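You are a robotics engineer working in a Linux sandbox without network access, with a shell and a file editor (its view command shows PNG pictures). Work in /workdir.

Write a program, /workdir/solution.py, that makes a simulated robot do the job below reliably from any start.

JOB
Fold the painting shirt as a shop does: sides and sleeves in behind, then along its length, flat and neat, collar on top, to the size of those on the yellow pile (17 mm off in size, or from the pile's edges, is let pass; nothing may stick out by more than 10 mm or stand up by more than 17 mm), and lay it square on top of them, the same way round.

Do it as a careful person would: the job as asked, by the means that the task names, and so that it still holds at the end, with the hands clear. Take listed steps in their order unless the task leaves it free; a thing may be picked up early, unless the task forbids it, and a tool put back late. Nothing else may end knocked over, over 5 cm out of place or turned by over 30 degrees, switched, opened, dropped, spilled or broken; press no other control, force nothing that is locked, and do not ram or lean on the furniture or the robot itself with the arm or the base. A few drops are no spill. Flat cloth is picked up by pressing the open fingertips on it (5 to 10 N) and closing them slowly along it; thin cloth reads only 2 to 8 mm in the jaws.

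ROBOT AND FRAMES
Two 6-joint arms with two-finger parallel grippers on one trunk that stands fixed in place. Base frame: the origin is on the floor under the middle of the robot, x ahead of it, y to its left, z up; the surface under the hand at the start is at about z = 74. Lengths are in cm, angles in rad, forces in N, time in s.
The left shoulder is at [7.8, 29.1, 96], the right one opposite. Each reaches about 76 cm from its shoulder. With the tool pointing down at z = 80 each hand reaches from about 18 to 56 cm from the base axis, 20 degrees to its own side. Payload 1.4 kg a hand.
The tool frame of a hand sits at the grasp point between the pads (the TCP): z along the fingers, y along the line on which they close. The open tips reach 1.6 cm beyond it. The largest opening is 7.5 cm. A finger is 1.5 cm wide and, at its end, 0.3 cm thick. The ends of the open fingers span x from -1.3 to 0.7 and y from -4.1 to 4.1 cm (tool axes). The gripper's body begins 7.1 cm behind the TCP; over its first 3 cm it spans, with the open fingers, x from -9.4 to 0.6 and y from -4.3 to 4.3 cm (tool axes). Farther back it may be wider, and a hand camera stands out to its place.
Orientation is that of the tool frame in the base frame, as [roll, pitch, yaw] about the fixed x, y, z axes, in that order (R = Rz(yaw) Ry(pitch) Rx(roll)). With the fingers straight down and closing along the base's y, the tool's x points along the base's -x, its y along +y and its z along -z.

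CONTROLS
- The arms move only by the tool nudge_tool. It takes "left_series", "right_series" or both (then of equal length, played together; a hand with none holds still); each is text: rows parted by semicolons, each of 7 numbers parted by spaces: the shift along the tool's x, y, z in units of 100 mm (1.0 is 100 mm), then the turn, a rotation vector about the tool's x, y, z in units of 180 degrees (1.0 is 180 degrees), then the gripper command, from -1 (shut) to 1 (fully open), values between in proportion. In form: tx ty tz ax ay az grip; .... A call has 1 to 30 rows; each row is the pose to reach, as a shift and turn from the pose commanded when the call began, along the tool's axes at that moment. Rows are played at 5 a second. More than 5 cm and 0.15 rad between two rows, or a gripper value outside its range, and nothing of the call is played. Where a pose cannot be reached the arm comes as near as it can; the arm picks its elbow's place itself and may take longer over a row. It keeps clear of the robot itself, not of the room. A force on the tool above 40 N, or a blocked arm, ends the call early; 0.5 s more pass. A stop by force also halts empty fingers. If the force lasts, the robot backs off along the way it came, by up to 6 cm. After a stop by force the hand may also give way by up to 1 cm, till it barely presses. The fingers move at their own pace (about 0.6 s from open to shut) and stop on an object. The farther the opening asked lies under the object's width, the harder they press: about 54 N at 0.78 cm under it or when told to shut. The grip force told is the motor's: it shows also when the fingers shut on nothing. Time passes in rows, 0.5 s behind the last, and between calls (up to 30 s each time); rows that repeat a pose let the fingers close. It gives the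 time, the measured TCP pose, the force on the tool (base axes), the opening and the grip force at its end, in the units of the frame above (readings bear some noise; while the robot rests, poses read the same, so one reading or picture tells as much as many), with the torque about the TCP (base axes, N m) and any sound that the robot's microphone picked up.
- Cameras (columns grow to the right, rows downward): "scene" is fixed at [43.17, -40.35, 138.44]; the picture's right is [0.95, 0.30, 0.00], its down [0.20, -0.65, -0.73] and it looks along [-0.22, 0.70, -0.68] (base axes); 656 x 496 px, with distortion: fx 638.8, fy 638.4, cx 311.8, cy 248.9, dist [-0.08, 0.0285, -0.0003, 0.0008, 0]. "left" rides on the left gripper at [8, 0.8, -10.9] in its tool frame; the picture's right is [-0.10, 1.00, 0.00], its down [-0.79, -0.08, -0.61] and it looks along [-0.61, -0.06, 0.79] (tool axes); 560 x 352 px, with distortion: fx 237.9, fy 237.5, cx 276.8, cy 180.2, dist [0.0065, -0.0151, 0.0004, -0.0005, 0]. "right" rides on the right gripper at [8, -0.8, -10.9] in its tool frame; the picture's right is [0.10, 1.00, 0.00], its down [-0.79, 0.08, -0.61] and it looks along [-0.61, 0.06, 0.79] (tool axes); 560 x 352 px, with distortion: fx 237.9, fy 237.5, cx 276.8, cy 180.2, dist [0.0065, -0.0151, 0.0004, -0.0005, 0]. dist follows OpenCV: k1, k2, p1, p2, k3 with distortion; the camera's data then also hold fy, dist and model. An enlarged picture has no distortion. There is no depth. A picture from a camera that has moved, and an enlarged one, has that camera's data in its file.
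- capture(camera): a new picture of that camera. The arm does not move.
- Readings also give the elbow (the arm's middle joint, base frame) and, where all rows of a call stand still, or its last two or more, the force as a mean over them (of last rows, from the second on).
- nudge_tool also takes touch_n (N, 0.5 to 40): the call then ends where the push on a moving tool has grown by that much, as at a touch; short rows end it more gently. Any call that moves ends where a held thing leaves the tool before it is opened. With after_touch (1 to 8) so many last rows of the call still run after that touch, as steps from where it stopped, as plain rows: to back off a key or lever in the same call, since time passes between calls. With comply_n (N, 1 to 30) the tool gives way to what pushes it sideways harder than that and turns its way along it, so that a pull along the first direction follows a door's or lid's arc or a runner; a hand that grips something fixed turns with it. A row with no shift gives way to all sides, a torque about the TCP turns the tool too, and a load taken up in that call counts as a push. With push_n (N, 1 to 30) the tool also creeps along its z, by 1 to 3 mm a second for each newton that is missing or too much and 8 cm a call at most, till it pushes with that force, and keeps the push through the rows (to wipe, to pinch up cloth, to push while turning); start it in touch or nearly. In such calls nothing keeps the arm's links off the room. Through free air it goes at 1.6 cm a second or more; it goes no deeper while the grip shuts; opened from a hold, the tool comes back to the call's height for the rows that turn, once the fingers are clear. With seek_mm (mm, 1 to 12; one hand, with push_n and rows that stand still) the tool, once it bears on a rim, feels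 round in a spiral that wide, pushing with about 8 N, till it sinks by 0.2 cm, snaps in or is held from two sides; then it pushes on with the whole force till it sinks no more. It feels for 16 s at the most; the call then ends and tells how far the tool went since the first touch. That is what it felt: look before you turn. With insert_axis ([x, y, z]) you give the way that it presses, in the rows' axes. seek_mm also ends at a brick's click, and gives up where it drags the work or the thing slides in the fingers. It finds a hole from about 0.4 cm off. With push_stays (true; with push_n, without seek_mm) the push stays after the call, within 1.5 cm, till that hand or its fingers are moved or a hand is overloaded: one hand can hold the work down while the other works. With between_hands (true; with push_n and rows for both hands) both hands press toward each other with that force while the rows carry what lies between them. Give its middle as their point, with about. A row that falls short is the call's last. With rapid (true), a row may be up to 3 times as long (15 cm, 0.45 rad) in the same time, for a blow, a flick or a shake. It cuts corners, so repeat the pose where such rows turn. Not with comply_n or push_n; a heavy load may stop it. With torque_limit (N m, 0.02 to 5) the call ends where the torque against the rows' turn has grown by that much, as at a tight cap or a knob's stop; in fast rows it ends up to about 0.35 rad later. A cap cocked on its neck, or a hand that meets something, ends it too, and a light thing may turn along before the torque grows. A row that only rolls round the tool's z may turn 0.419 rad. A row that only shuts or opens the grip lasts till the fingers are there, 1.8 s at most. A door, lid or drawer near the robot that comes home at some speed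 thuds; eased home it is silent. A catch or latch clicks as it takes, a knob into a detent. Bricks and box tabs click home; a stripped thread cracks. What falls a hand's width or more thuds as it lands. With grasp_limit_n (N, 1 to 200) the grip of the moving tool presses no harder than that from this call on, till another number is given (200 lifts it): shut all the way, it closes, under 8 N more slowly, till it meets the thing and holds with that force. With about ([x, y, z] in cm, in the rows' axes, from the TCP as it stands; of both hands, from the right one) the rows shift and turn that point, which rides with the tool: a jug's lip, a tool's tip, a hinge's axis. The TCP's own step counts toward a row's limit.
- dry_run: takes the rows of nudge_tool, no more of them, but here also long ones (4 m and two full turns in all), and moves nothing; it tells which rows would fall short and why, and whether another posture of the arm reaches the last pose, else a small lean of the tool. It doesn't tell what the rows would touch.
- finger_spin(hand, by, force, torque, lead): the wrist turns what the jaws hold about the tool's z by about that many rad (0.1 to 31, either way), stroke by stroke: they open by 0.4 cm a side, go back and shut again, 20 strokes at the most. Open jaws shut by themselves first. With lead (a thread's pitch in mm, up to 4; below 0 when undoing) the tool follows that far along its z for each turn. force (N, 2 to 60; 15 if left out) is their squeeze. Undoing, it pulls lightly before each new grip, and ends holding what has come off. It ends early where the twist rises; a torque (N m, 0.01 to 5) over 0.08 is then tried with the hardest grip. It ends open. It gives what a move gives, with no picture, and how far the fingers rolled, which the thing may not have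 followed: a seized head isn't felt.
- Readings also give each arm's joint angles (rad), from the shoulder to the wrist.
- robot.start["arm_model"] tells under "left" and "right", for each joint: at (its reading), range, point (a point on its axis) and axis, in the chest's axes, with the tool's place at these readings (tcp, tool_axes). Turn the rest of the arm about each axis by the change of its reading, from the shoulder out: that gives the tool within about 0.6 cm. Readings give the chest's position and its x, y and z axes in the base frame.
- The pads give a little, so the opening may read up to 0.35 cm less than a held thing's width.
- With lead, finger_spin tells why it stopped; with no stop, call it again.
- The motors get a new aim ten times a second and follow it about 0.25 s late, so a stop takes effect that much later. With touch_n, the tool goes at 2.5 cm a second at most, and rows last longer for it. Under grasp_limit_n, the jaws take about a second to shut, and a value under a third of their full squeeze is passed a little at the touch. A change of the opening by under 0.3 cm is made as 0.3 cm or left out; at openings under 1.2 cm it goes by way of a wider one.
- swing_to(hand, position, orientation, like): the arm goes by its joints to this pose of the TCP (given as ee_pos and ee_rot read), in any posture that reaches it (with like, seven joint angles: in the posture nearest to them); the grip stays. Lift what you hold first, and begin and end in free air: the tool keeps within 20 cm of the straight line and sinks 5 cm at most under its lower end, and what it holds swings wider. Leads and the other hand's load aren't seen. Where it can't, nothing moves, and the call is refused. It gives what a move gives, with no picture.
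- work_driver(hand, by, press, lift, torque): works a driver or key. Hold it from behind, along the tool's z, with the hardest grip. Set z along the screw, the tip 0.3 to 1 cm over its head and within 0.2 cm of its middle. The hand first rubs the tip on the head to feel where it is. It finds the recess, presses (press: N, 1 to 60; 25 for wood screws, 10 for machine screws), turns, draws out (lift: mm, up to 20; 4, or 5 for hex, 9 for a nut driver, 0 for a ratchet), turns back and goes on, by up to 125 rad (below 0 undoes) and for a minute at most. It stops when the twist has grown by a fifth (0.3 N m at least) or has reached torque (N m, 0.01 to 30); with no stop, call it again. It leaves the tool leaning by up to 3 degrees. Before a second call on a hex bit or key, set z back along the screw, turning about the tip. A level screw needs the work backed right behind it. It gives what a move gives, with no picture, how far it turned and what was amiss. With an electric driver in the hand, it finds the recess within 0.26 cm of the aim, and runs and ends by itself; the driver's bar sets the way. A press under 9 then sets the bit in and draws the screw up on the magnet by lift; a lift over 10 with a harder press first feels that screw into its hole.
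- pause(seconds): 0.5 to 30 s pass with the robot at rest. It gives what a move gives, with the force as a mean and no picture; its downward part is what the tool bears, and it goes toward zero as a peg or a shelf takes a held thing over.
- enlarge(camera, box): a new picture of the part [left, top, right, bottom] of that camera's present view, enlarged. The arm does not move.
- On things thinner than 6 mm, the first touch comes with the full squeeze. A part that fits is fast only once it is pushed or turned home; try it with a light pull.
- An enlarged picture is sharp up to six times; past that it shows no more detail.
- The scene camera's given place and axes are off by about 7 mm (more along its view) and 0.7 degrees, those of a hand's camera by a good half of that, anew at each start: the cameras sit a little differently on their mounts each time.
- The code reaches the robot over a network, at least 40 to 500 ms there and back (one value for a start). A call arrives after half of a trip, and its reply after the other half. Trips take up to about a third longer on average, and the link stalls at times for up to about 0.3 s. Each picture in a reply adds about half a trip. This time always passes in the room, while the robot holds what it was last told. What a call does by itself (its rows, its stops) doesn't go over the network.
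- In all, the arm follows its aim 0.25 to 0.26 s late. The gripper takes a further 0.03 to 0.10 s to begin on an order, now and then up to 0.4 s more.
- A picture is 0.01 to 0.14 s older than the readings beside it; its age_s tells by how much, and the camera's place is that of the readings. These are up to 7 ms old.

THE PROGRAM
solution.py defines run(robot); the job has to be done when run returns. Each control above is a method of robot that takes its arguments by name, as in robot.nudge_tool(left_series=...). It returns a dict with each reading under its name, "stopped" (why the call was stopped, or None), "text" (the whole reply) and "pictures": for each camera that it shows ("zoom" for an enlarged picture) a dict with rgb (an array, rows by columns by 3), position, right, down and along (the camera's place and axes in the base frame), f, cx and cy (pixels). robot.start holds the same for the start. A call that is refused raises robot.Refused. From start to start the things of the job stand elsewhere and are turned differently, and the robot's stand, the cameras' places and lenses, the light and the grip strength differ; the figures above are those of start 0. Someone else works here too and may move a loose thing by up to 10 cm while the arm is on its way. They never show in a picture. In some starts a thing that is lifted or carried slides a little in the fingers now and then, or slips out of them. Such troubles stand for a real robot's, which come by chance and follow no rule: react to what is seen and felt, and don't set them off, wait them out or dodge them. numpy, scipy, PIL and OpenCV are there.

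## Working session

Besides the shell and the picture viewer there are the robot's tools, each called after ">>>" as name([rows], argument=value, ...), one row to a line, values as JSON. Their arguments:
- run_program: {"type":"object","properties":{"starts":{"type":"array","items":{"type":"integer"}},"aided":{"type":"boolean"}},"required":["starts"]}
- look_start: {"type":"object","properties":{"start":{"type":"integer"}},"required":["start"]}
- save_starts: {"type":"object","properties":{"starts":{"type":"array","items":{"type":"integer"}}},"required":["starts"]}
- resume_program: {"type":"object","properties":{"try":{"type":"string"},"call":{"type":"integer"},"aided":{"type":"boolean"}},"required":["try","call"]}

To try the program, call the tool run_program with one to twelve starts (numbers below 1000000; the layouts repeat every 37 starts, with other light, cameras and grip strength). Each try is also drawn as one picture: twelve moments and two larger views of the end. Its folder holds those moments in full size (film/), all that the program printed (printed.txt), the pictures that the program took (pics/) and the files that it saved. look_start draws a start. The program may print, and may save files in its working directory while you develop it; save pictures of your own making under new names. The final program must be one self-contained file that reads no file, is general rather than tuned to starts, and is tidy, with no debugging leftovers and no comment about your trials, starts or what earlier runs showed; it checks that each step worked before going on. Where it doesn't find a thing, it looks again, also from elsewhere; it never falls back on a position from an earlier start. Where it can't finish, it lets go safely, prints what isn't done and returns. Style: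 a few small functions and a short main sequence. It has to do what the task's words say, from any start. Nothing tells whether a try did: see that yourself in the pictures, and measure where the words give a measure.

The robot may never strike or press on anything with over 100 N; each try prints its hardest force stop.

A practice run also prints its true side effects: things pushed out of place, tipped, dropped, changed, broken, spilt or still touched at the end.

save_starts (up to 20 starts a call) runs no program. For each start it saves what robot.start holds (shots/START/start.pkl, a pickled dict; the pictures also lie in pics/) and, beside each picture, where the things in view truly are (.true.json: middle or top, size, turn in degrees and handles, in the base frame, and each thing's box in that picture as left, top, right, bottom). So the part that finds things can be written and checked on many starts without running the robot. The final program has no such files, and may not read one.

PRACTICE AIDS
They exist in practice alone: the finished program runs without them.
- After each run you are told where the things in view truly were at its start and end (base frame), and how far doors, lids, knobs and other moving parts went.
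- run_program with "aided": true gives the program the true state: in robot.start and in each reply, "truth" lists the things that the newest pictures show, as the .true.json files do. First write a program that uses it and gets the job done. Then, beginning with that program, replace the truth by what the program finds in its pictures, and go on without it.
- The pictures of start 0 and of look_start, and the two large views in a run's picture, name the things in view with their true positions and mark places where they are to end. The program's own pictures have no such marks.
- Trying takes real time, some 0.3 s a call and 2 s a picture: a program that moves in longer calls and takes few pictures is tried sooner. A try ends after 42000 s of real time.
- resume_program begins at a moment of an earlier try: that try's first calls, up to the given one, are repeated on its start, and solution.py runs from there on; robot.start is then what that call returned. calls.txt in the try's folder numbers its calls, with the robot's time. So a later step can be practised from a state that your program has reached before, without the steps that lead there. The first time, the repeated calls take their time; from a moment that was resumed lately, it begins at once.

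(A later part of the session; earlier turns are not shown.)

View /workdir/pics/pile.png

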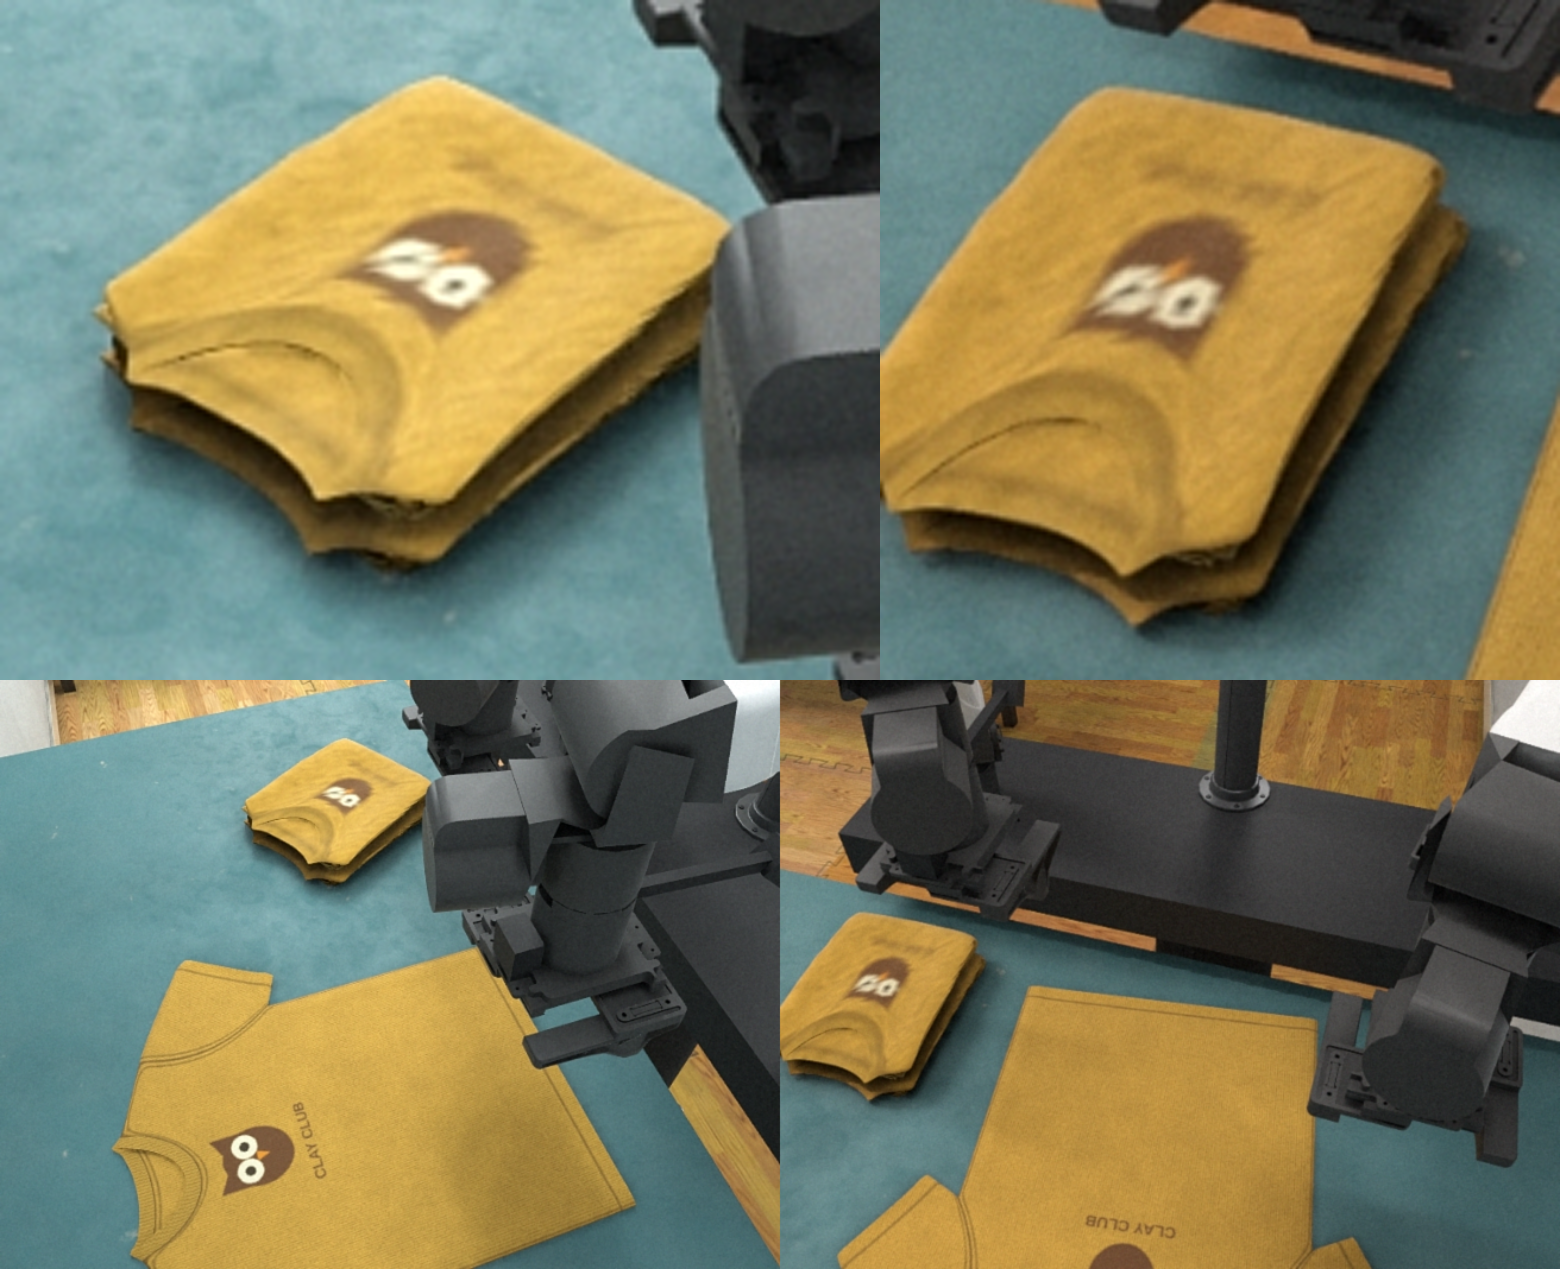

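```bash
cd /workdir; cat > kin.py <<'E'
import numpy as np, pickle
from scipy.spatial.transform import Rotation as Ro
from scipy.optimize import least_squares
M=pickle.load(open('/workdir/shots/0/start.pkl','rb'))['arm_model']
CH=np.array([0,0,96.])
def fk(side,q,pts=False):
    m=M[side]; R=np.eye(3); t=np.zeros(3); P=[]
    for i in range(7):
        a=np.array(m['axis'][i]); p=np.array(m['point'][i])
        P.append(R@p+t+CH)
        if i==2: continue
        r=Ro.from_rotvec(a/np.linalg.norm(a)*(q[i]-m['at'][i])).as_matrix()
        t=R@(p-r@p)+t; R=R@r
    out=R@np.array(m['tcp'])+t+CH, R@np.array(m['tool_axes']).T
    return (out+(P,)) if pts else out
def ik(side,p,R,q0=None):
    m=M[side]; idx=[0,1,3,4,5,6]; rg=np.array(m['range'])[idx]
    q0=np.array(m['at'] if q0 is None else q0)
    def f(x):
        q=q0.copy(); q[idx]=x; a,b=fk(side,q)
        return np.r_[a-p,20*Ro.from_matrix(b@R.T).as_rotvec()]
    s=least_squares(f,np.clip(q0[idx],rg[:,0]+1e-3,rg[:,1]-1e-3),bounds=(rg[:,0],rg[:,1]),max_nfev=60)
    q=q0.copy(); q[idx]=s.x
    return q,np.linalg.norm(s.fun)
DOWN=np.diag([-1.,1,-1])
def ori(yaw=0,lean=0,leandir=None):
    "yaw about z; lean: fingers point toward leandir by lean (deg)"
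    ld=np.radians(yaw if leandir is None else leandir)
    ax=np.array([np.sin(ld),-np.cos(ld),0])
    return Ro.from_rotvec(ax*np.radians(lean)).as_matrix()@Ro.from_euler('z',yaw,degrees=True).as_matrix()@DOWN
if __name__=='__main__':
    print(ori(0,30)[:,2])
    for z in (75.5,90,105):
      for lean in (-30,0,20,45,70,90):
        s=''
        for r in range(14,84,3):
            q,e=ik('right',np.array([r,-30,z]),ori(0,lean),[0,.5,0,1.2,1.2,1.57,0])
            s+=' %2d'%r if e<.1 else '  .'
        print(z,'%3d'%lean,s)
    print(fk('right',[0,0,0,1.57,0,1.57,0],True))
E
python3 kin.py; python3 -c "
import pickle
for i in range(0,37,4):
    d=pickle.load(open(f'shots/{i}/start.pkl','rb')); m=d['arm_model']; print(m['left']['point'][0],m['right']['point'][0],d['chest position'],d['left_ee_pos'],d['right_ee_pos'],[(p['f'],p['rgb'].shape[:2],p['model']) for p in d['pictures'].values()])
"
```

```text
[ 0.5        0.        -0.8660254]
75.5 -30  14 17 20 23 26 29 32 35 38 41  .  .  .  .  .  .  .  .  .  .  .  .  .  .
75.5   0  14 17 20 23 26 29 32 35 38 41 44 47 50 53  .  .  .  .  .  .  .  .  .  .
75.5  20   .  . 20 23 26 29 32 35 38 41 44 47 50 53 56 59 62  .  .  .  .  .  .  .
75.5  45   .  .  .  .  .  . 32 35 38 41 44 47 50 53 56 59 62 65 68 71  .  .  .  .
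75.5  70   .  .  .  .  .  .  .  .  .  .  .  . 50 53 56 59 62 65 68 71 74 77 80  .
75.5  90   .  .  .  .  .  .  .  .  .  .  .  .  .  .  .  .  . 65 68 71 74 77 80  .
90 -30  14 17 20 23 26 29 32  .  .  .  .  .  .  .  .  .  .  .  .  .  .  .  .  .
90   0  14 17 20 23 26 29 32 35 38 41 44 47 50  .  .  .  .  .  .  .  .  .  .  .
90  20  14 17 20 23 26 29 32 35 38 41 44 47 50 53 56 59  .  .  .  .  .  .  .  .
90  45   . 17 20 23 26 29 32 35 38 41 44 47 50 53 56 59 62 65 68 71  .  .  .  .
90  70   .  .  .  .  .  .  . 35 38 41 44 47 50 53 56 59 62 65 68 71 74 77 80  .
90  90   .  .  .  .  .  .  .  .  .  .  .  .  . 53 56 59 62 65 68 71 74 77 80 83
105 -30   .  .  .  .  .  .  .  .  .  .  .  .  .  .  .  .  .  .  .  .  .  .  .  .
105   0   .  .  .  .  .  .  .  .  .  .  .  .  .  .  .  .  .  .  .  .  .  .  .  .
105  20   . 17 20 23 26 29 32 35 38 41 44 47 50  .  .  .  .  .  .  .  .  .  .  .
105  45  14 17 20 23 26 29 32 35 38 41 44 47 50 53 56 59 62  .  .  .  .  .  .  .
105  70   .  . 20 23 26 29 32 35 38 41 44 47 50 53 56 59 62 65 68 71 74  .  .  .
105  90   .  .  .  .  . 29 32 35 38 41 44 47 50 53 56 59 62 65 68 71 74 77 80  .
(array([ 56.52278941, -29.98524242, 124.03070132]), array([[ 8.87615968e-04, -6.79914081e-04,  1.00003901e+00],
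       [-5.63986963e-05,  1.00002841e+00,  7.16474563e-04],
       [-9.99964099e-01, -7.36764463e-05,  8.72901525e-04]]), [array([  6.  , -30.  ,  91.91]), array([  8.00112385, -29.99817554,  96.        ]), array([  8.00112385, -29.99817554,  96.        ]), array([  8.00074884, -29.99221147, 122.39868869]), array([ 32.49644888, -29.99439386, 128.41680092]), array([ 39.89198295, -29.99802067, 132.36888425]), array([ 43.42670549, -30.00139953, 128.42340264])])
[6.0, 30.0, -4.09] [6.0, -30.0, -4.09] [0.01, 0.01, 95.99] [29.8, 15.4, 102.08] [27.1, -4.59, 99.09] [(638.8, (496, 656), 'radial'), (237.9, (352, 560), 'radial'), (237.9, (352, 560), 'radial')]
[6.0, 30.0, -4.09] [6.0, -30.0, -4.09] [-0.0, -0.01, 95.99] [32.87, 22.16, 97.68] [27.1, -4.72, 95.26] [(638.8, (496, 656), 'radial'), (237.9, (352, 560), 'radial'), (237.9, (352, 560), 'radial')]
[6.0, 30.0, -4.09] [6.0, -30.0, -4.09] [0.01, 0.0, 96.01] [32.64, 7.74, 95.26] [29.71, -15.19, 97.35] [(632.2, (496, 656), 'radial'), (237.9, (352, 560), 'radial'), (237.9, (352, 560), 'radial')]
[6.0, 30.0, -4.09] [6.0, -30.0, -4.09] [0.01, -0.01, 95.99] [31.43, 11.09, 95.25] [25.71, -9.43, 101.06] [(638.8, (496, 656), 'radial'), (237.9, (352, 560), 'radial'), (237.9, (352, 560), 'radial')]
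[6.0, 30.0, -4.09] [6.0, -30.0, -4.09] [0.0, 0.01, 95.99] [31.48, 11.51, 95.24] [31.53, -10.98, 95.33] [(638.8, (496, 656), 'radial'), (237.9, (352, 560), 'radial'), (237.9, (352, 560), 'radial')]
[6.0, 30.0, -4.09] [6.0, -30.0, -4.09] [0.0, -0.01, 96.0] [31.92, 23.23, 95.22] [26.78, -5.39, 95.28] [(636.5, (496, 656), 'radial'), (237.9, (352, 560), 'radial'), (237.9, (352, 560), 'radial')]
[6.0, 30.0, -4.09] [6.0, -30.0, -4.09] [0.01, -0.02, 96.01] [30.13, 14.31, 101.84] [31.0, -12.66, 99.41] [(638.8, (496, 656), 'radial'), (237.9, (352, 560), 'radial'), (237.9, (352, 560), 'radial')]
[6.0, 30.0, -4.09] [6.0, -30.0, -4.09] [0.01, -0.01, 96.02] [34.54, 19.59, 95.21] [35.84, -16.62, 95.25] [(638.8, (496, 656), 'radial'), (237.9, (352, 560), 'radial'), (237.9, (352, 560), 'radial')]
[6.0, 30.0, -4.09] [6.0, -30.0, -4.09] [0.0, -0.01, 95.98] [31.2, 11.95, 95.26] [28.97, -16.59, 100.24] [(638.8, (496, 656), 'radial'), (237.9, (352, 560), 'radial'), (237.9, (352, 560), 'radial')]
[6.0, 30.0, -4.09] [6.0, -30.0, -4.09] [0.01, -0.01, 96.0] [31.35, 11.6, 95.26] [30.02, -14.63, 99.35] [(638.8, (496, 656), 'radial'), (237.9, (352, 560), 'radial'), (237.9, (352, 560), 'radial')]
```

```bash
cd /workdir; cat > solution.py <<'E'
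import numpy as np, time, pickle
from scipy.spatial.transform import Rotation as Ro, Slerp
DOWN=np.diag([-1.,1,-1])
def ori(yaw=0,lean=0,leandir=None):
    ld=np.radians(yaw if leandir is None else leandir)
    ax=np.array([np.sin(ld),-np.cos(ld),0])
    return Ro.from_rotvec(ax*np.radians(lean)).as_matrix()@Ro.from_euler('z',yaw,degrees=True).as_matrix()@DOWN
class Rig:
    def __init__(s,robot):
        s.r=robot; s.last=robot.start; s.cmd={h:s.meas(h) for h in ('left','right')}; s.g={'left':1,'right':1}; s.t0=time.time()
    def meas(s,h): return np.array(s.last[h+'_ee_pos'],float),Ro.from_euler('xyz',s.last[h+'_ee_rot']).as_matrix()
    def call(s,name,**k):
        t=time.time(); r=getattr(s.r,name)(**k)
        print('==',name,{a:b for a,b in k.items() if 'series' not in a},'real %.1f'%(time.time()-t),list(r.get('pictures',{})),[x for x in r if x not in s.r.start]); print(r['text'])
        if 'truth' in r: print(r['truth'])
        if 'left_ee_pos' in r: s.last=r
        return r
    def swing(s,h,p,R):
        s.call('swing_to',hand=h,position=list(map(float,p)),orientation=list(map(float,Ro.from_matrix(R).as_euler('xyz')))); s.cmd[h]=(np.array(p,float),R)
    def go(s,tg,n=None,step=3.,**k):
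        N=1
        for h,(p,R,g) in tg.items():
            p0,R0=s.cmd[h]; N=max(N,int(np.ceil(np.linalg.norm(p-p0)/step)),int(np.ceil(Ro.from_matrix(R0.T@R).magnitude()/.12)))
        N=max(N,n or 1); a={}
        for h,(p,R,g) in tg.items():
            p0,R0=s.cmd[h]; d=R0.T@(p-p0)/10; w=Ro.from_matrix(R0.T@R).as_rotvec()/np.pi
            a[h+'_series']='; '.join(' '.join('%.5f'%v for v in [*(d*u),*(w*u),s.g[h]+(g-s.g[h])*u]) for u in np.arange(1,N+1)/N)
            s.cmd[h]=(np.array(p,float),R); s.g[h]=g; print('cmd',h,np.round(p,2),Ro.from_matrix(R).as_euler('xyz').round(3))
        return s.call('nudge_tool',**a,**k)
def run(robot):
    g=Rig(robot); print(robot.start['truth'])
    sh=[t for t in robot.start['truth'] if t['name']=='painting shirt'][0]
    c=np.array(sh['own_corners']); hm=(c[0]+c[1])/2; u=np.array(sh['neck'])-hm; u/=np.linalg.norm(u); v=np.array([-u[1],u[0],0]); yaw=np.degrees(np.arctan2(u[1],u[0]))
    Z=np.array([0,0,1.]); R=ori(yaw)
    P={'left':hm+2.5*u+11*v,'right':hm+2.5*u-11*v}
    g.go({h:(P[h]+5*Z,R,1) for h in P})
    g.call('dry_run',left_series='0 0 0.1 0 0 0 1')
    for c in ('scene','left','right'): g.call('capture',camera=c)
    for z in (3,2,1.5,1,.5,0):
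        g.go({h:(P[h]+z*Z,R,1) for h in P},n=2)
    g.go({h:(P[h],R,-1) for h in P},n=10)
    for c in ('scene','left','right'): g.call('capture',camera=c)
    g.go({h:(P[h]+10*Z+3*u,R,-1) for h in P},n=6)
    for c in ('scene','left','right'): g.call('capture',camera=c)
    g.go({h:(P[h]+15*Z+25*u,ori(yaw,20),-1) for h in P},n=10)
    for c in ('scene','left','right'): g.call('capture',camera=c)
    g.go({h:(P[h]+4*Z+36*u,ori(yaw,45),-1) for h in P},n=10)
    g.go({h:(P[h]+4*Z+36*u,ori(yaw,45),1) for h in P},n=4)
    g.go({h:(P[h]+15*Z+36*u,ori(yaw,45),1) for h in P},n=4)
    g.go({h:(P[h]+22*Z+10*u,ori(yaw,0),1) for h in P},n=4)
    for c in ('scene','left','right'): g.call('capture',camera=c)
E
```

```text
(no output)
```

>>> run_program(starts=[4], aided=true)

```text
start 4: the program ran to its end; ended at 32 s after 30 calls; force stops 0; side effects: none; picture: runs/004_start4/film.png
truly, at the start (base frame, cm): painting shirt middle [51.6, 15.1, 74.2], its own corners (two of the hem, then the upper outer ends) [[28.1, 31.3, 74.2], [28.8, -2.0, 74.2], [63.6, -9.9, 74.3], [62.6, 40.6, 74.3]], the middle of its top edge [71.9, 15.5, 74.2], 100% lying open; folded painting shirt middle [38.6, -28.6, 77.1], turned -60.0 degrees; folded painting shirt middle [39.1, -28.1, 75.0], turned -62.0 degrees
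truly, at the end (base frame, cm): painting shirt middle [61.8, 15.2, 74.6], its own corners (two of the hem, then the upper outer ends) [[53.6, 26.7, 76.2], [53.8, 1.6, 75.7], [66.4, -9.9, 74.1], [68.5, 40.3, 74.2]], the middle of its top edge [76.5, 14.8, 74.2], 63% lying open; folded painting shirt middle [38.6, -28.6, 77.1], turned -60.0 degrees; folded painting shirt middle [39.1, -28.1, 75.0], turned -62.0 degrees
4.1], [66.4, -9.9, 74.1], [68.5, 40.3, 74.2]], 'top_z': 78.4, 'own_corners': [[53.6, 26.7, 76.2], [53.8, 1.6, 75.7], [66.4, -9.9, 74.1], [68.5, 40.3, 74.2]], 'lies_open': 0.63, 'neck': [76.5, 14.8, 74.2]}, {'name': 'folded painting shirt', 'centre': [38.6, -28.6, 77.1], 'size': [18.9, 22.9, 2.1], 'yaw': -60.0, 'tilt': 0, 'foot_top_z': [76.1, 78.2]}, {'name': 'folded painting shirt', 'centre': [39.1, -28.1, 75.0], 'size': [18.9, 22.9, 2.1], 'yaw': -62.0, 'tilt': 0, 'foot_top_z': [73.8, 76.2]}]
== capture {'camera': 'scene'} real 0.9 ['scene'] ['taken']
taken
[{'name': 'painting shirt', 'centre': [61.8, 15.2, 74.6], 'corners': [[53.4, 31.4, 74.8], [53.1, -1.1, 74.1], [66.4, -9.9, 74.1], [68.5, 40.3, 74.2]], 'top_z': 78.4, 'own_corners': [[53.6, 26.7, 76.2], [53.8, 1.6, 75.7], [66.4, -9.9, 74.1], [68.5, 40.3, 74.2]], 'lies_open': 0.63, 'neck': [76.5, 14.8, 74.2]}, {'name': 'folded painting shirt', 'centre': [38.6, -28.6, 77.1], 'size': [18.9, 22.9, 2.1], 'yaw': -60.0, 'tilt': 0, 'foot_top_z': [76.1, 78.2]}, {'name': 'folded painting shirt', 'centre': [39.1, -28.1, 75.0], 'size': [18.9, 22.9, 2.1], 'yaw': -62.0, 'tilt': 0, 'foot_top_z': [73.8, 76.2]}]
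== capture {'camera': 'left'} real 0.5 ['left'] ['taken']
taken
[{'name': 'painting shirt', 'centre': [61.8, 15.2, 74.6], 'corners': [[53.4, 31.4, 74.8], [53.1, -1.1, 74.1], [66.4, -9.9, 74.1], [68.5, 40.3, 74.2]], 'top_z': 78.4, 'own_corners': [[53.6, 26.7, 76.2], [53.8, 1.6, 75.7], [66.4, -9.9, 74.1], [68.5, 40.3, 74.2]], 'lies_open': 0.63, 'neck': [76.5, 14.8, 74.2]}, {'name': 'folded painting shirt', 'centre': [38.6, -28.6, 77.1], 'size': [18.9, 22.9, 2.1], 'yaw': -60.0, 'tilt': 0, 'foot_top_z': [76.1, 78.2]}, {'name': 'folded painting shirt', 'centre': [39.1, -28.1, 75.0], 'size': [18.9, 22.9, 2.1], 'yaw': -62.0, 'tilt': 0, 'foot_top_z': [73.8, 76.2]}]
== capture {'camera': 'right'} real 0.5 ['right'] ['taken']
taken
[{'name': 'painting shirt', 'centre': [61.8, 15.2, 74.6], 'corners': [[53.4, 31.4, 74.8], [53.1, -1.1, 74.1], [66.4, -9.9, 74.1], [68.5, 40.3, 74.2]], 'top_z': 78.4, 'own_corners': [[53.6, 26.7, 76.2], [53.8, 1.6, 75.7], [66.4, -9.9, 74.1], [68.5, 40.3, 74.2]], 'lies_open': 0.63, 'neck': [76.5, 14.8, 74.2]}, {'name': 'folded painting shirt', 'centre': [38.6, -28.6, 77.1], 'size': [18.9, 22.9, 2.1], 'yaw': -60.0, 'tilt': 0, 'foot_top_z': [76.1, 78.2]}, {'name': 'folded painting shirt', 'centre': [39.1, -28.1, 75.0], 'size': [18.9, 22.9, 2.1], 'yaw': -62.0, 'tilt': 0, 'foot_top_z': [73.8, 76.2]}]
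```

```bash
cd /workdir; ls runs/004_start4 runs/004_start4/*/; grep -v "^\[{" runs/004_start4/printed.txt | grep -v -e elbow -e chest -e joint -e torque | cut -c1-250 | head -170; cat runs/004_start4/calls.txt | cut -c1-150 | head
```

```text
runs/004_start4:
calls.txt
film
film.png
pics
printed.txt
solution.py

runs/004_start4/film/:
00_0s.png
01_2s.png
02_8s.png
03_8s.png
04_17s.png
05_17s.png
06_20s.png
07_22s.png
08_27s.png
09_27s.png
10_31s.png
11_32s.png

runs/004_start4/pics/:
000_left.json
000_left.png
000_right.json
000_right.png
000_scene.json
000_scene.png
003_scene.json
003_scene.png
004_left.json
004_left.png
005_right.json
005_right.png
015_scene.json
015_scene.png
016_left.json
016_left.png
017_right.json
017_right.png
019_scene.json
019_scene.png
020_left.json
020_left.png
021_right.json
021_right.png
023_scene.json
023_scene.png
024_left.json
024_left.png
025_right.json
025_right.png
031_scene.json
031_scene.png
032_left.json
032_left.png
033_right.json
033_right.png
cmd left [30.73 25.7  79.2 ] [-3.142  0.    -3.122]
cmd right [31.16  3.7  79.2 ] [-3.142  0.    -3.122]
t: 2.0
left_ee_pos: [30.28, 25.88, 79.6]
left_ee_rot: [3.135, -0.023, -3.114]
left_ft_force: [-0.1, -1.4, 2.1]
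left_grip_width: 7.5
left_finger_force: 0.1
right_ee_pos: [31.23, 3.35, 79.35]
right_ee_rot: [-3.131, -0.002, -3.115]
right_ft_force: [-4.4, -4.8, 0.7]
right_grip_width: 7.5
right_finger_force: 0.1
== dry_run {} real 0.1 [] ['every row is in reach']
every row is in reach
== capture {'camera': 'scene'} real 0.7 ['scene'] ['taken']
taken
== capture {'camera': 'left'} real 0.4 ['left'] ['taken']
taken
== capture {'camera': 'right'} real 0.5 ['right'] ['taken']
taken
cmd left [30.73 25.7  77.2 ] [-3.142  0.    -3.122]
cmd right [31.16  3.7  77.2 ] [-3.142  0.    -3.122]
t: 3.8
left_ee_pos: [30.59, 25.83, 77.46]
left_ee_rot: [3.136, -0.01, -3.115]
left_ft_force: [-0.9, -0.2, 2.5]
left_grip_width: 7.5
left_finger_force: 0.0
right_ee_pos: [31.29, 3.45, 77.43]
right_ee_rot: [-3.133, 0.0, -3.117]
right_ft_force: [-0.8, -1.2, 1.3]
right_grip_width: 7.5
right_finger_force: 0.0
cmd left [30.73 25.7  76.2 ] [-3.142  0.    -3.122]
cmd right [31.16  3.7  76.2 ] [-3.142  0.    -3.122]
t: 4.8
left_ee_pos: [30.65, 25.77, 76.37]
left_ee_rot: [3.138, -0.007, -3.117]
left_ft_force: [-0.4, -0.2, 2.6]
left_grip_width: 7.5
left_finger_force: 0.0
right_ee_pos: [31.27, 3.44, 76.43]
right_ee_rot: [-3.135, 0.0, -3.117]
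right_ft_force: [0.3, 0.1, 3.1]
right_grip_width: 7.5
right_finger_force: 0.0
cmd left [30.73 25.7  75.7 ] [-3.142  0.    -3.122]
cmd right [31.16  3.7  75.7 ] [-3.142  0.    -3.122]
t: 5.9
left_ee_pos: [30.72, 25.81, 75.83]
left_ee_rot: [3.138, -0.007, -3.115]
left_ft_force: [-0.5, 0.3, 2.2]
left_grip_width: 7.5
left_finger_force: 0.1
right_ee_pos: [31.19, 3.49, 76.18]
right_ee_rot: [-3.135, -0.004, -3.117]
right_ft_force: [-0.6, -3.3, 9.0]
right_grip_width: 7.48
right_finger_force: 0.0
cmd left [30.73 25.7  75.2 ] [-3.142  0.    -3.122]
cmd right [31.16  3.7  75.2 ] [-3.142  0.    -3.122]
t: 6.9
left_ee_pos: [30.66, 25.76, 75.59]
left_ee_rot: [-3.138, -0.011, -3.117]
left_ft_force: [-1.0, 1.7, 13.7]
left_grip_width: 7.5
left_finger_force: 0.0
right_ee_pos: [31.17, 3.47, 76.08]
right_ee_rot: [-3.136, -0.007, -3.117]
right_ft_force: [0.6, -4.9, 16.2]
right_grip_width: 7.45
right_finger_force: 0.0
cmd left [30.73 25.7  74.7 ] [-3.142  0.    -3.122]
cmd right [31.16  3.7  74.7 ] [-3.142  0.    -3.122]
t: 7.9
left_ee_pos: [30.4, 25.76, 75.4]
left_ee_rot: [-3.14, -0.024, -3.121]
left_ft_force: [1.0, 1.5, 27.1]
left_grip_width: 7.48
left_finger_force: 0.1
right_ee_pos: [31.11, 3.5, 75.93]
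right_ee_rot: [-3.14, -0.012, -3.119]
right_ft_force: [1.5, -6.0, 22.9]
right_grip_width: 7.45
right_finger_force: 0.1
cmd left [30.73 25.7  74.2 ] [-3.142  0.    -3.122]
cmd right [31.16  3.7  74.2 ] [-3.142  0.    -3.122]
t: 9.1
left_ee_pos: [30.17, 25.78, 75.14]
left_ee_rot: [3.142, -0.033, -3.12]
left_ft_force: [4.3, 3.9, 32.5]
left_grip_width: 7.48
left_finger_force: 0.1
right_ee_pos: [31.09, 3.45, 75.81]
right_ee_rot: [-3.142, -0.024, -3.124]
right_ft_force: [3.0, -6.7, 27.1]
right_grip_width: 7.42
right_finger_force: 0.0
cmd left [30.73 25.7  74.2 ] [-3.142  0.    -3.122]
cmd right [31.16  3.7  74.2 ] [-3.142  0.    -3.122]
t: 17.3
left_ee_pos: [29.66, 25.04, 75.21]
left_ee_rot: [-3.107, -0.056, -3.117]
left_ft_force: [1.3, -0.9, 31.1]
left_mean force: [2.02, -0.48, 30.97]
left_grip_width: 0.39
left_finger_force: 44.7
right_ee_pos: [30.87, 4.95, 75.77]
right_ee_rot: [3.079, -0.03, -3.124]
right_ft_force: [0.0, -0.3, 24.6]
right_mean force: [0.91, -0.36, 23.81]
right_grip_width: 0.67
right_finger_force: 7.7
== capture {'camera': 'scene'} real 3.1 ['scene'] ['taken']
taken
== capture {'camera': 'left'} real 4.2 ['left'] ['taken']
taken
== capture {'camera': 'right'} real 4.8 ['right'] ['taken']
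taken
cmd left [33.73 25.76 84.2 ] [-3.142  0.    -3.122]
cmd right [34.16  3.76 84.2 ] [-3.142  0.    -3.122]
t: 19.7
left_ee_pos: [34.16, 24.8, 83.91]
left_ee_rot: [-3.101, 0.012, -3.112]
left_ft_force: [0.6, -3.6, -3.4]
left_grip_width: 0.39
left_finger_force: 43.3
right_ee_pos: [34.4, 5.1, 83.77]
right_ee_rot: [3.084, 0.01, -3.136]
right_ft_force: [0.2, 2.6, -3.2]
right_grip_width: 0.39
right_finger_force: 50.3
== capture {'camera': 'scene'} real 2.2 ['scene'] ['taken']
taken
== capture {'camera': 'left'} real 3.1 ['left'] ['taken']
taken
== capture {'camera': 'right'} real 3.1 ['right'] ['taken']
taken
cmd left [55.73 26.19 89.2 ] [-3.142  0.349 -3.122]
cmd right [56.16  4.19 89.2 ] [-3.142  0.349 -3.122]
t: 22.0
left_ee_pos: [44.95, 24.96, 86.79]
left_ee_rot: [-3.096, 0.185, -3.107]
left_ft_force: [-6.5, -2.9, -0.6]
left_grip_width: 0.39
left_finger_force: 44.3
right_ee_pos: [44.54, 5.54, 86.73]
right_ee_rot: [3.07, 0.18, 3.138]
right_ft_force: [-5.7, -0.4, 1.0]
right_grip_width: 0.39
right_finger_force: 50.5
right hand out of reach, approached as far as the arm can: row 5 (row 5: the arm can't take that pose from this posture; short by 1.0 cm and 0.017 rad)
== capture {'camera': 'scene'} real 2.4 ['scene'] ['taken']
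taken
== capture {'camera': 'left'} real 4.0 ['left'] ['taken']
taken
== capture {'camera': 'right'} real 4.7 ['right'] ['taken']
taken
cmd left [66.73 26.4  78.2 ] [-3.142  0.785 -3.122]
cmd right [67.16  4.41 78.2 ] [-3.142  0.785 -3.122]
t: 25.2
left_ee_pos: [55.77, 24.99, 76.37]
left_ee_rot: [-3.08, 0.695, -3.098]
left_ft_force: [-8.2, -1.4, 27.5]
left_grip_width: 0.39
left_finger_force: 43.4
right_ee_pos: [54.08, 6.14, 76.36]
right_ee_rot: [3.039, 0.649, 3.105]
right_ft_force: [-6.2, -0.1, 23.9]
1 2.0 s nudge_tool
2 2.1 s dry_run
3 2.3 s capture
4 2.5 s capture
5 2.7 s capture
6 3.8 s nudge_tool
7 4.8 s nudge_tool
8 5.9 s nudge_tool
9 6.9 s nudge_tool
10 7.9 s nudge_tool
```

View /workdir/runs/004_start4/film.png

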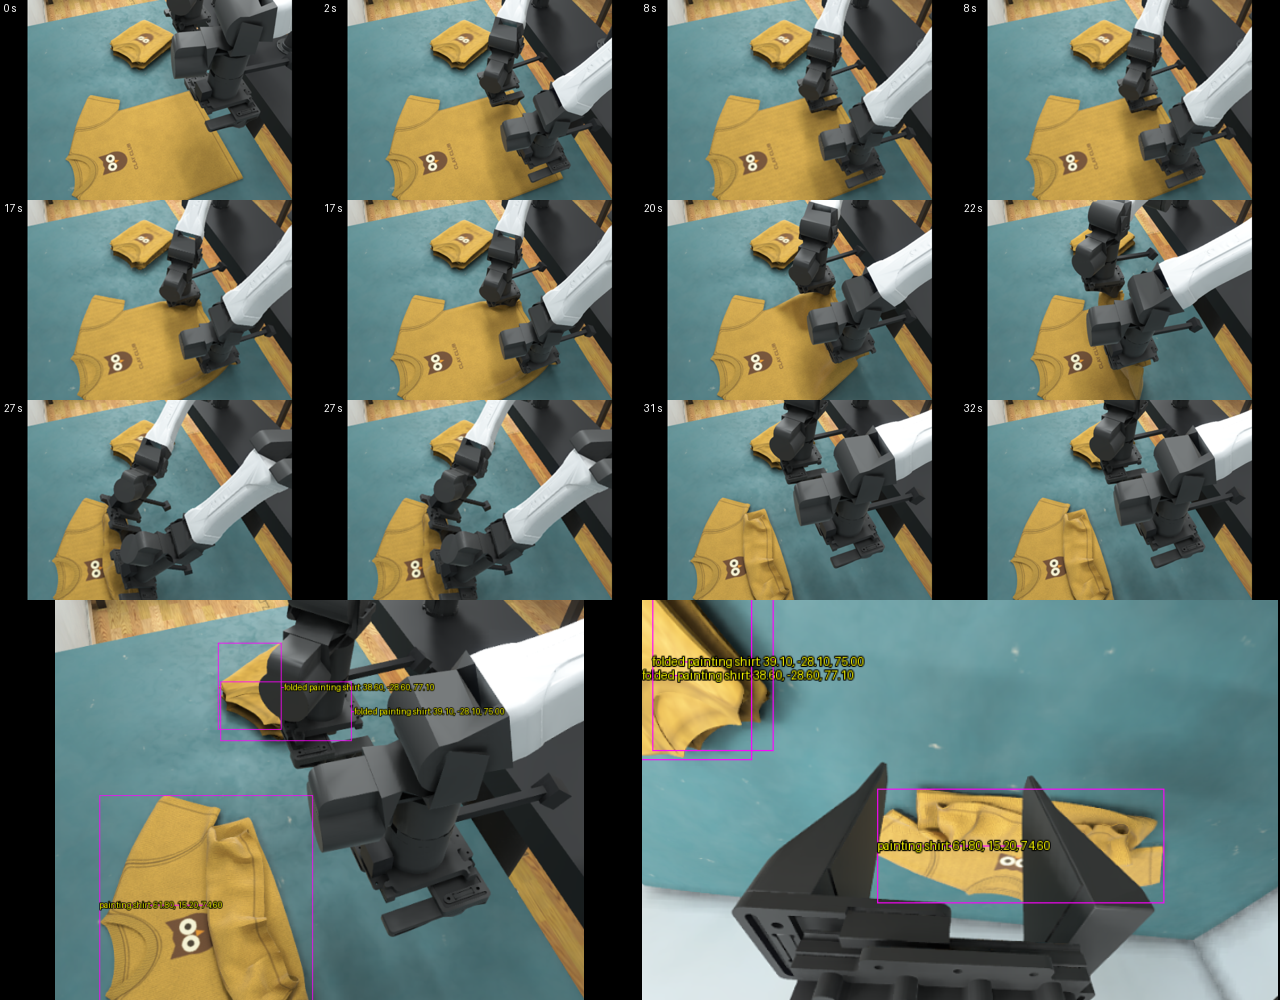

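```bash
cd /workdir; grep -e "^==" -e "^t:" runs/004_start4/printed.txt | cut -c1-100 | paste -sd' ' | sed 's/==/\n/g'; grep -n -i -e stop -e reach -e sound runs/004_start4/printed.txt | cut -c1-250; cat > mont.py <<'E'
import sys,cv2,numpy as np
def mont(files,out,cols=3,w=600):
    ims=[]
    for f in files:
        a=cv2.imread(f); a=cv2.resize(a,(w,int(a.shape[0]*w/a.shape[1])),interpolation=cv2.INTER_AREA if w<a.shape[1] else cv2.INTER_CUBIC)
        cv2.putText(a,'/'.join(f.split('/')[-3:]).replace('pics/','').replace('runs/','')[:-4],(4,14),0,.45,(0,0,255),1); ims.append(a)
    rows=[]
    for i in range(0,len(ims),cols):
        r=ims[i:i+cols]; h=max(a.shape[0] for a in r)
        r=[np.pad(a,((0,h-a.shape[0]),(0,0),(0,0))) for a in r]+[np.zeros((h,w,3),np.uint8)]*(cols-len(r))
        rows.append(np.hstack(r))
    cv2.imwrite(out,np.vstack(rows))
if __name__=='__main__': mont(sys.argv[3:],'/workdir/pics/m.png',int(sys.argv[1]),int(sys.argv[2]))
E
python3 mont.py 3 600 runs/004_start4/pics/0{03,04,05,15,16,17,19,20,21,23,24,25}*.png
```

```text
 nudge_tool {} real 1.0 [] ["left joints allow a turn about the tool's z of", "right joints allow  t: 2.0 
 dry_run {} real 0.1 [] ['every row is in reach'] 
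 capture {'camera': 'scene'} real 0.7 ['scene'] ['taken'] 
 capture {'camera': 'left'} real 0.4 ['left'] ['taken'] 
 capture {'camera': 'right'} real 0.5 ['right'] ['taken'] 
 nudge_tool {} real 0.7 [] ["left joints allow a turn about the tool's z of", "right joints allow  t: 3.8 
 nudge_tool {} real 4.1 [] ["left joints allow a turn about the tool's z of", "right joints allow  t: 4.8 
 nudge_tool {} real 7.1 [] ["left joints allow a turn about the tool's z of", "right joints allow  t: 5.9 
 nudge_tool {} real 10.1 [] ["left joints allow a turn about the tool's z of", "right joints allow t: 6.9 
 nudge_tool {} real 8.8 [] ["left joints allow a turn about the tool's z of", "right joints allow  t: 7.9 
 nudge_tool {} real 9.5 [] ["left joints allow a turn about the tool's z of", "right joints allow  t: 9.1 
 nudge_tool {} real 119.2 [] ['left_mean force', 'right_mean force', "left joints allow a turn abo t: 17.3 
 capture {'camera': 'scene'} real 3.1 ['scene'] ['taken'] 
 capture {'camera': 'left'} real 4.2 ['left'] ['taken'] 
 capture {'camera': 'right'} real 4.8 ['right'] ['taken'] 
 nudge_tool {} real 31.5 [] ["left joints allow a turn about the tool's z of", "right joints allow t: 19.7 
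 capture {'camera': 'scene'} real 2.2 ['scene'] ['taken'] 
 capture {'camera': 'left'} real 3.1 ['left'] ['taken'] 
 capture {'camera': 'right'} real 3.1 ['right'] ['taken'] 
 nudge_tool {} real 26.8 [] ['right hand out of reach, approached as far as the arm can', "left jo t: 22.0 
 capture {'camera': 'scene'} real 2.4 ['scene'] ['taken'] 
 capture {'camera': 'left'} real 4.0 ['left'] ['taken'] 
 capture {'camera': 'right'} real 4.7 ['right'] ['taken'] 
 nudge_tool {} real 51.3 [] ["left joints allow a turn about the tool's z of", "right joints allow t: 25.2 
 nudge_tool {} real 40.2 [] ['left_mean force', 'right_mean force', "left joints allow a turn abou t: 27.5 
 nudge_tool {} real 17.9 [] ["left joints allow a turn about the tool's z of", "right joints allow t: 28.9 
 nudge_tool {} real 1.0 [] ['right hand out of reach, approached as far as the arm can', "left joi t: 31.0 
 capture {'camera': 'scene'} real 0.9 ['scene'] ['taken'] 
 capture {'camera': 'left'} real 0.5 ['left'] ['taken'] 
 capture {'camera': 'right'} real 0.5 ['right'] ['taken']
27:== dry_run {} real 0.1 [] ['every row is in reach']
28:every row is in reach
261:== nudge_tool {} real 26.8 [] ['right hand out of reach, approached as far as the arm can', "left joints allow a turn about the tool's z of", "right joints allow a turn about the tool's z of"]
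279:right hand out of reach, approached as far as the arm can: row 5 (row 5: the arm can't take that pose from this posture; short by 1.0 cm and 0.017 rad)
373:== nudge_tool {} real 1.0 [] ['right hand out of reach, approached as far as the arm can', "left joints allow a turn about the tool's z of", "right joints allow a turn about the tool's z of"]
391:right hand out of reach, approached as far as the arm can: row 7 (row 7: joint 4 at its end (1 is at the shoulder); short by 2.8 cm and 0.087 rad)
```

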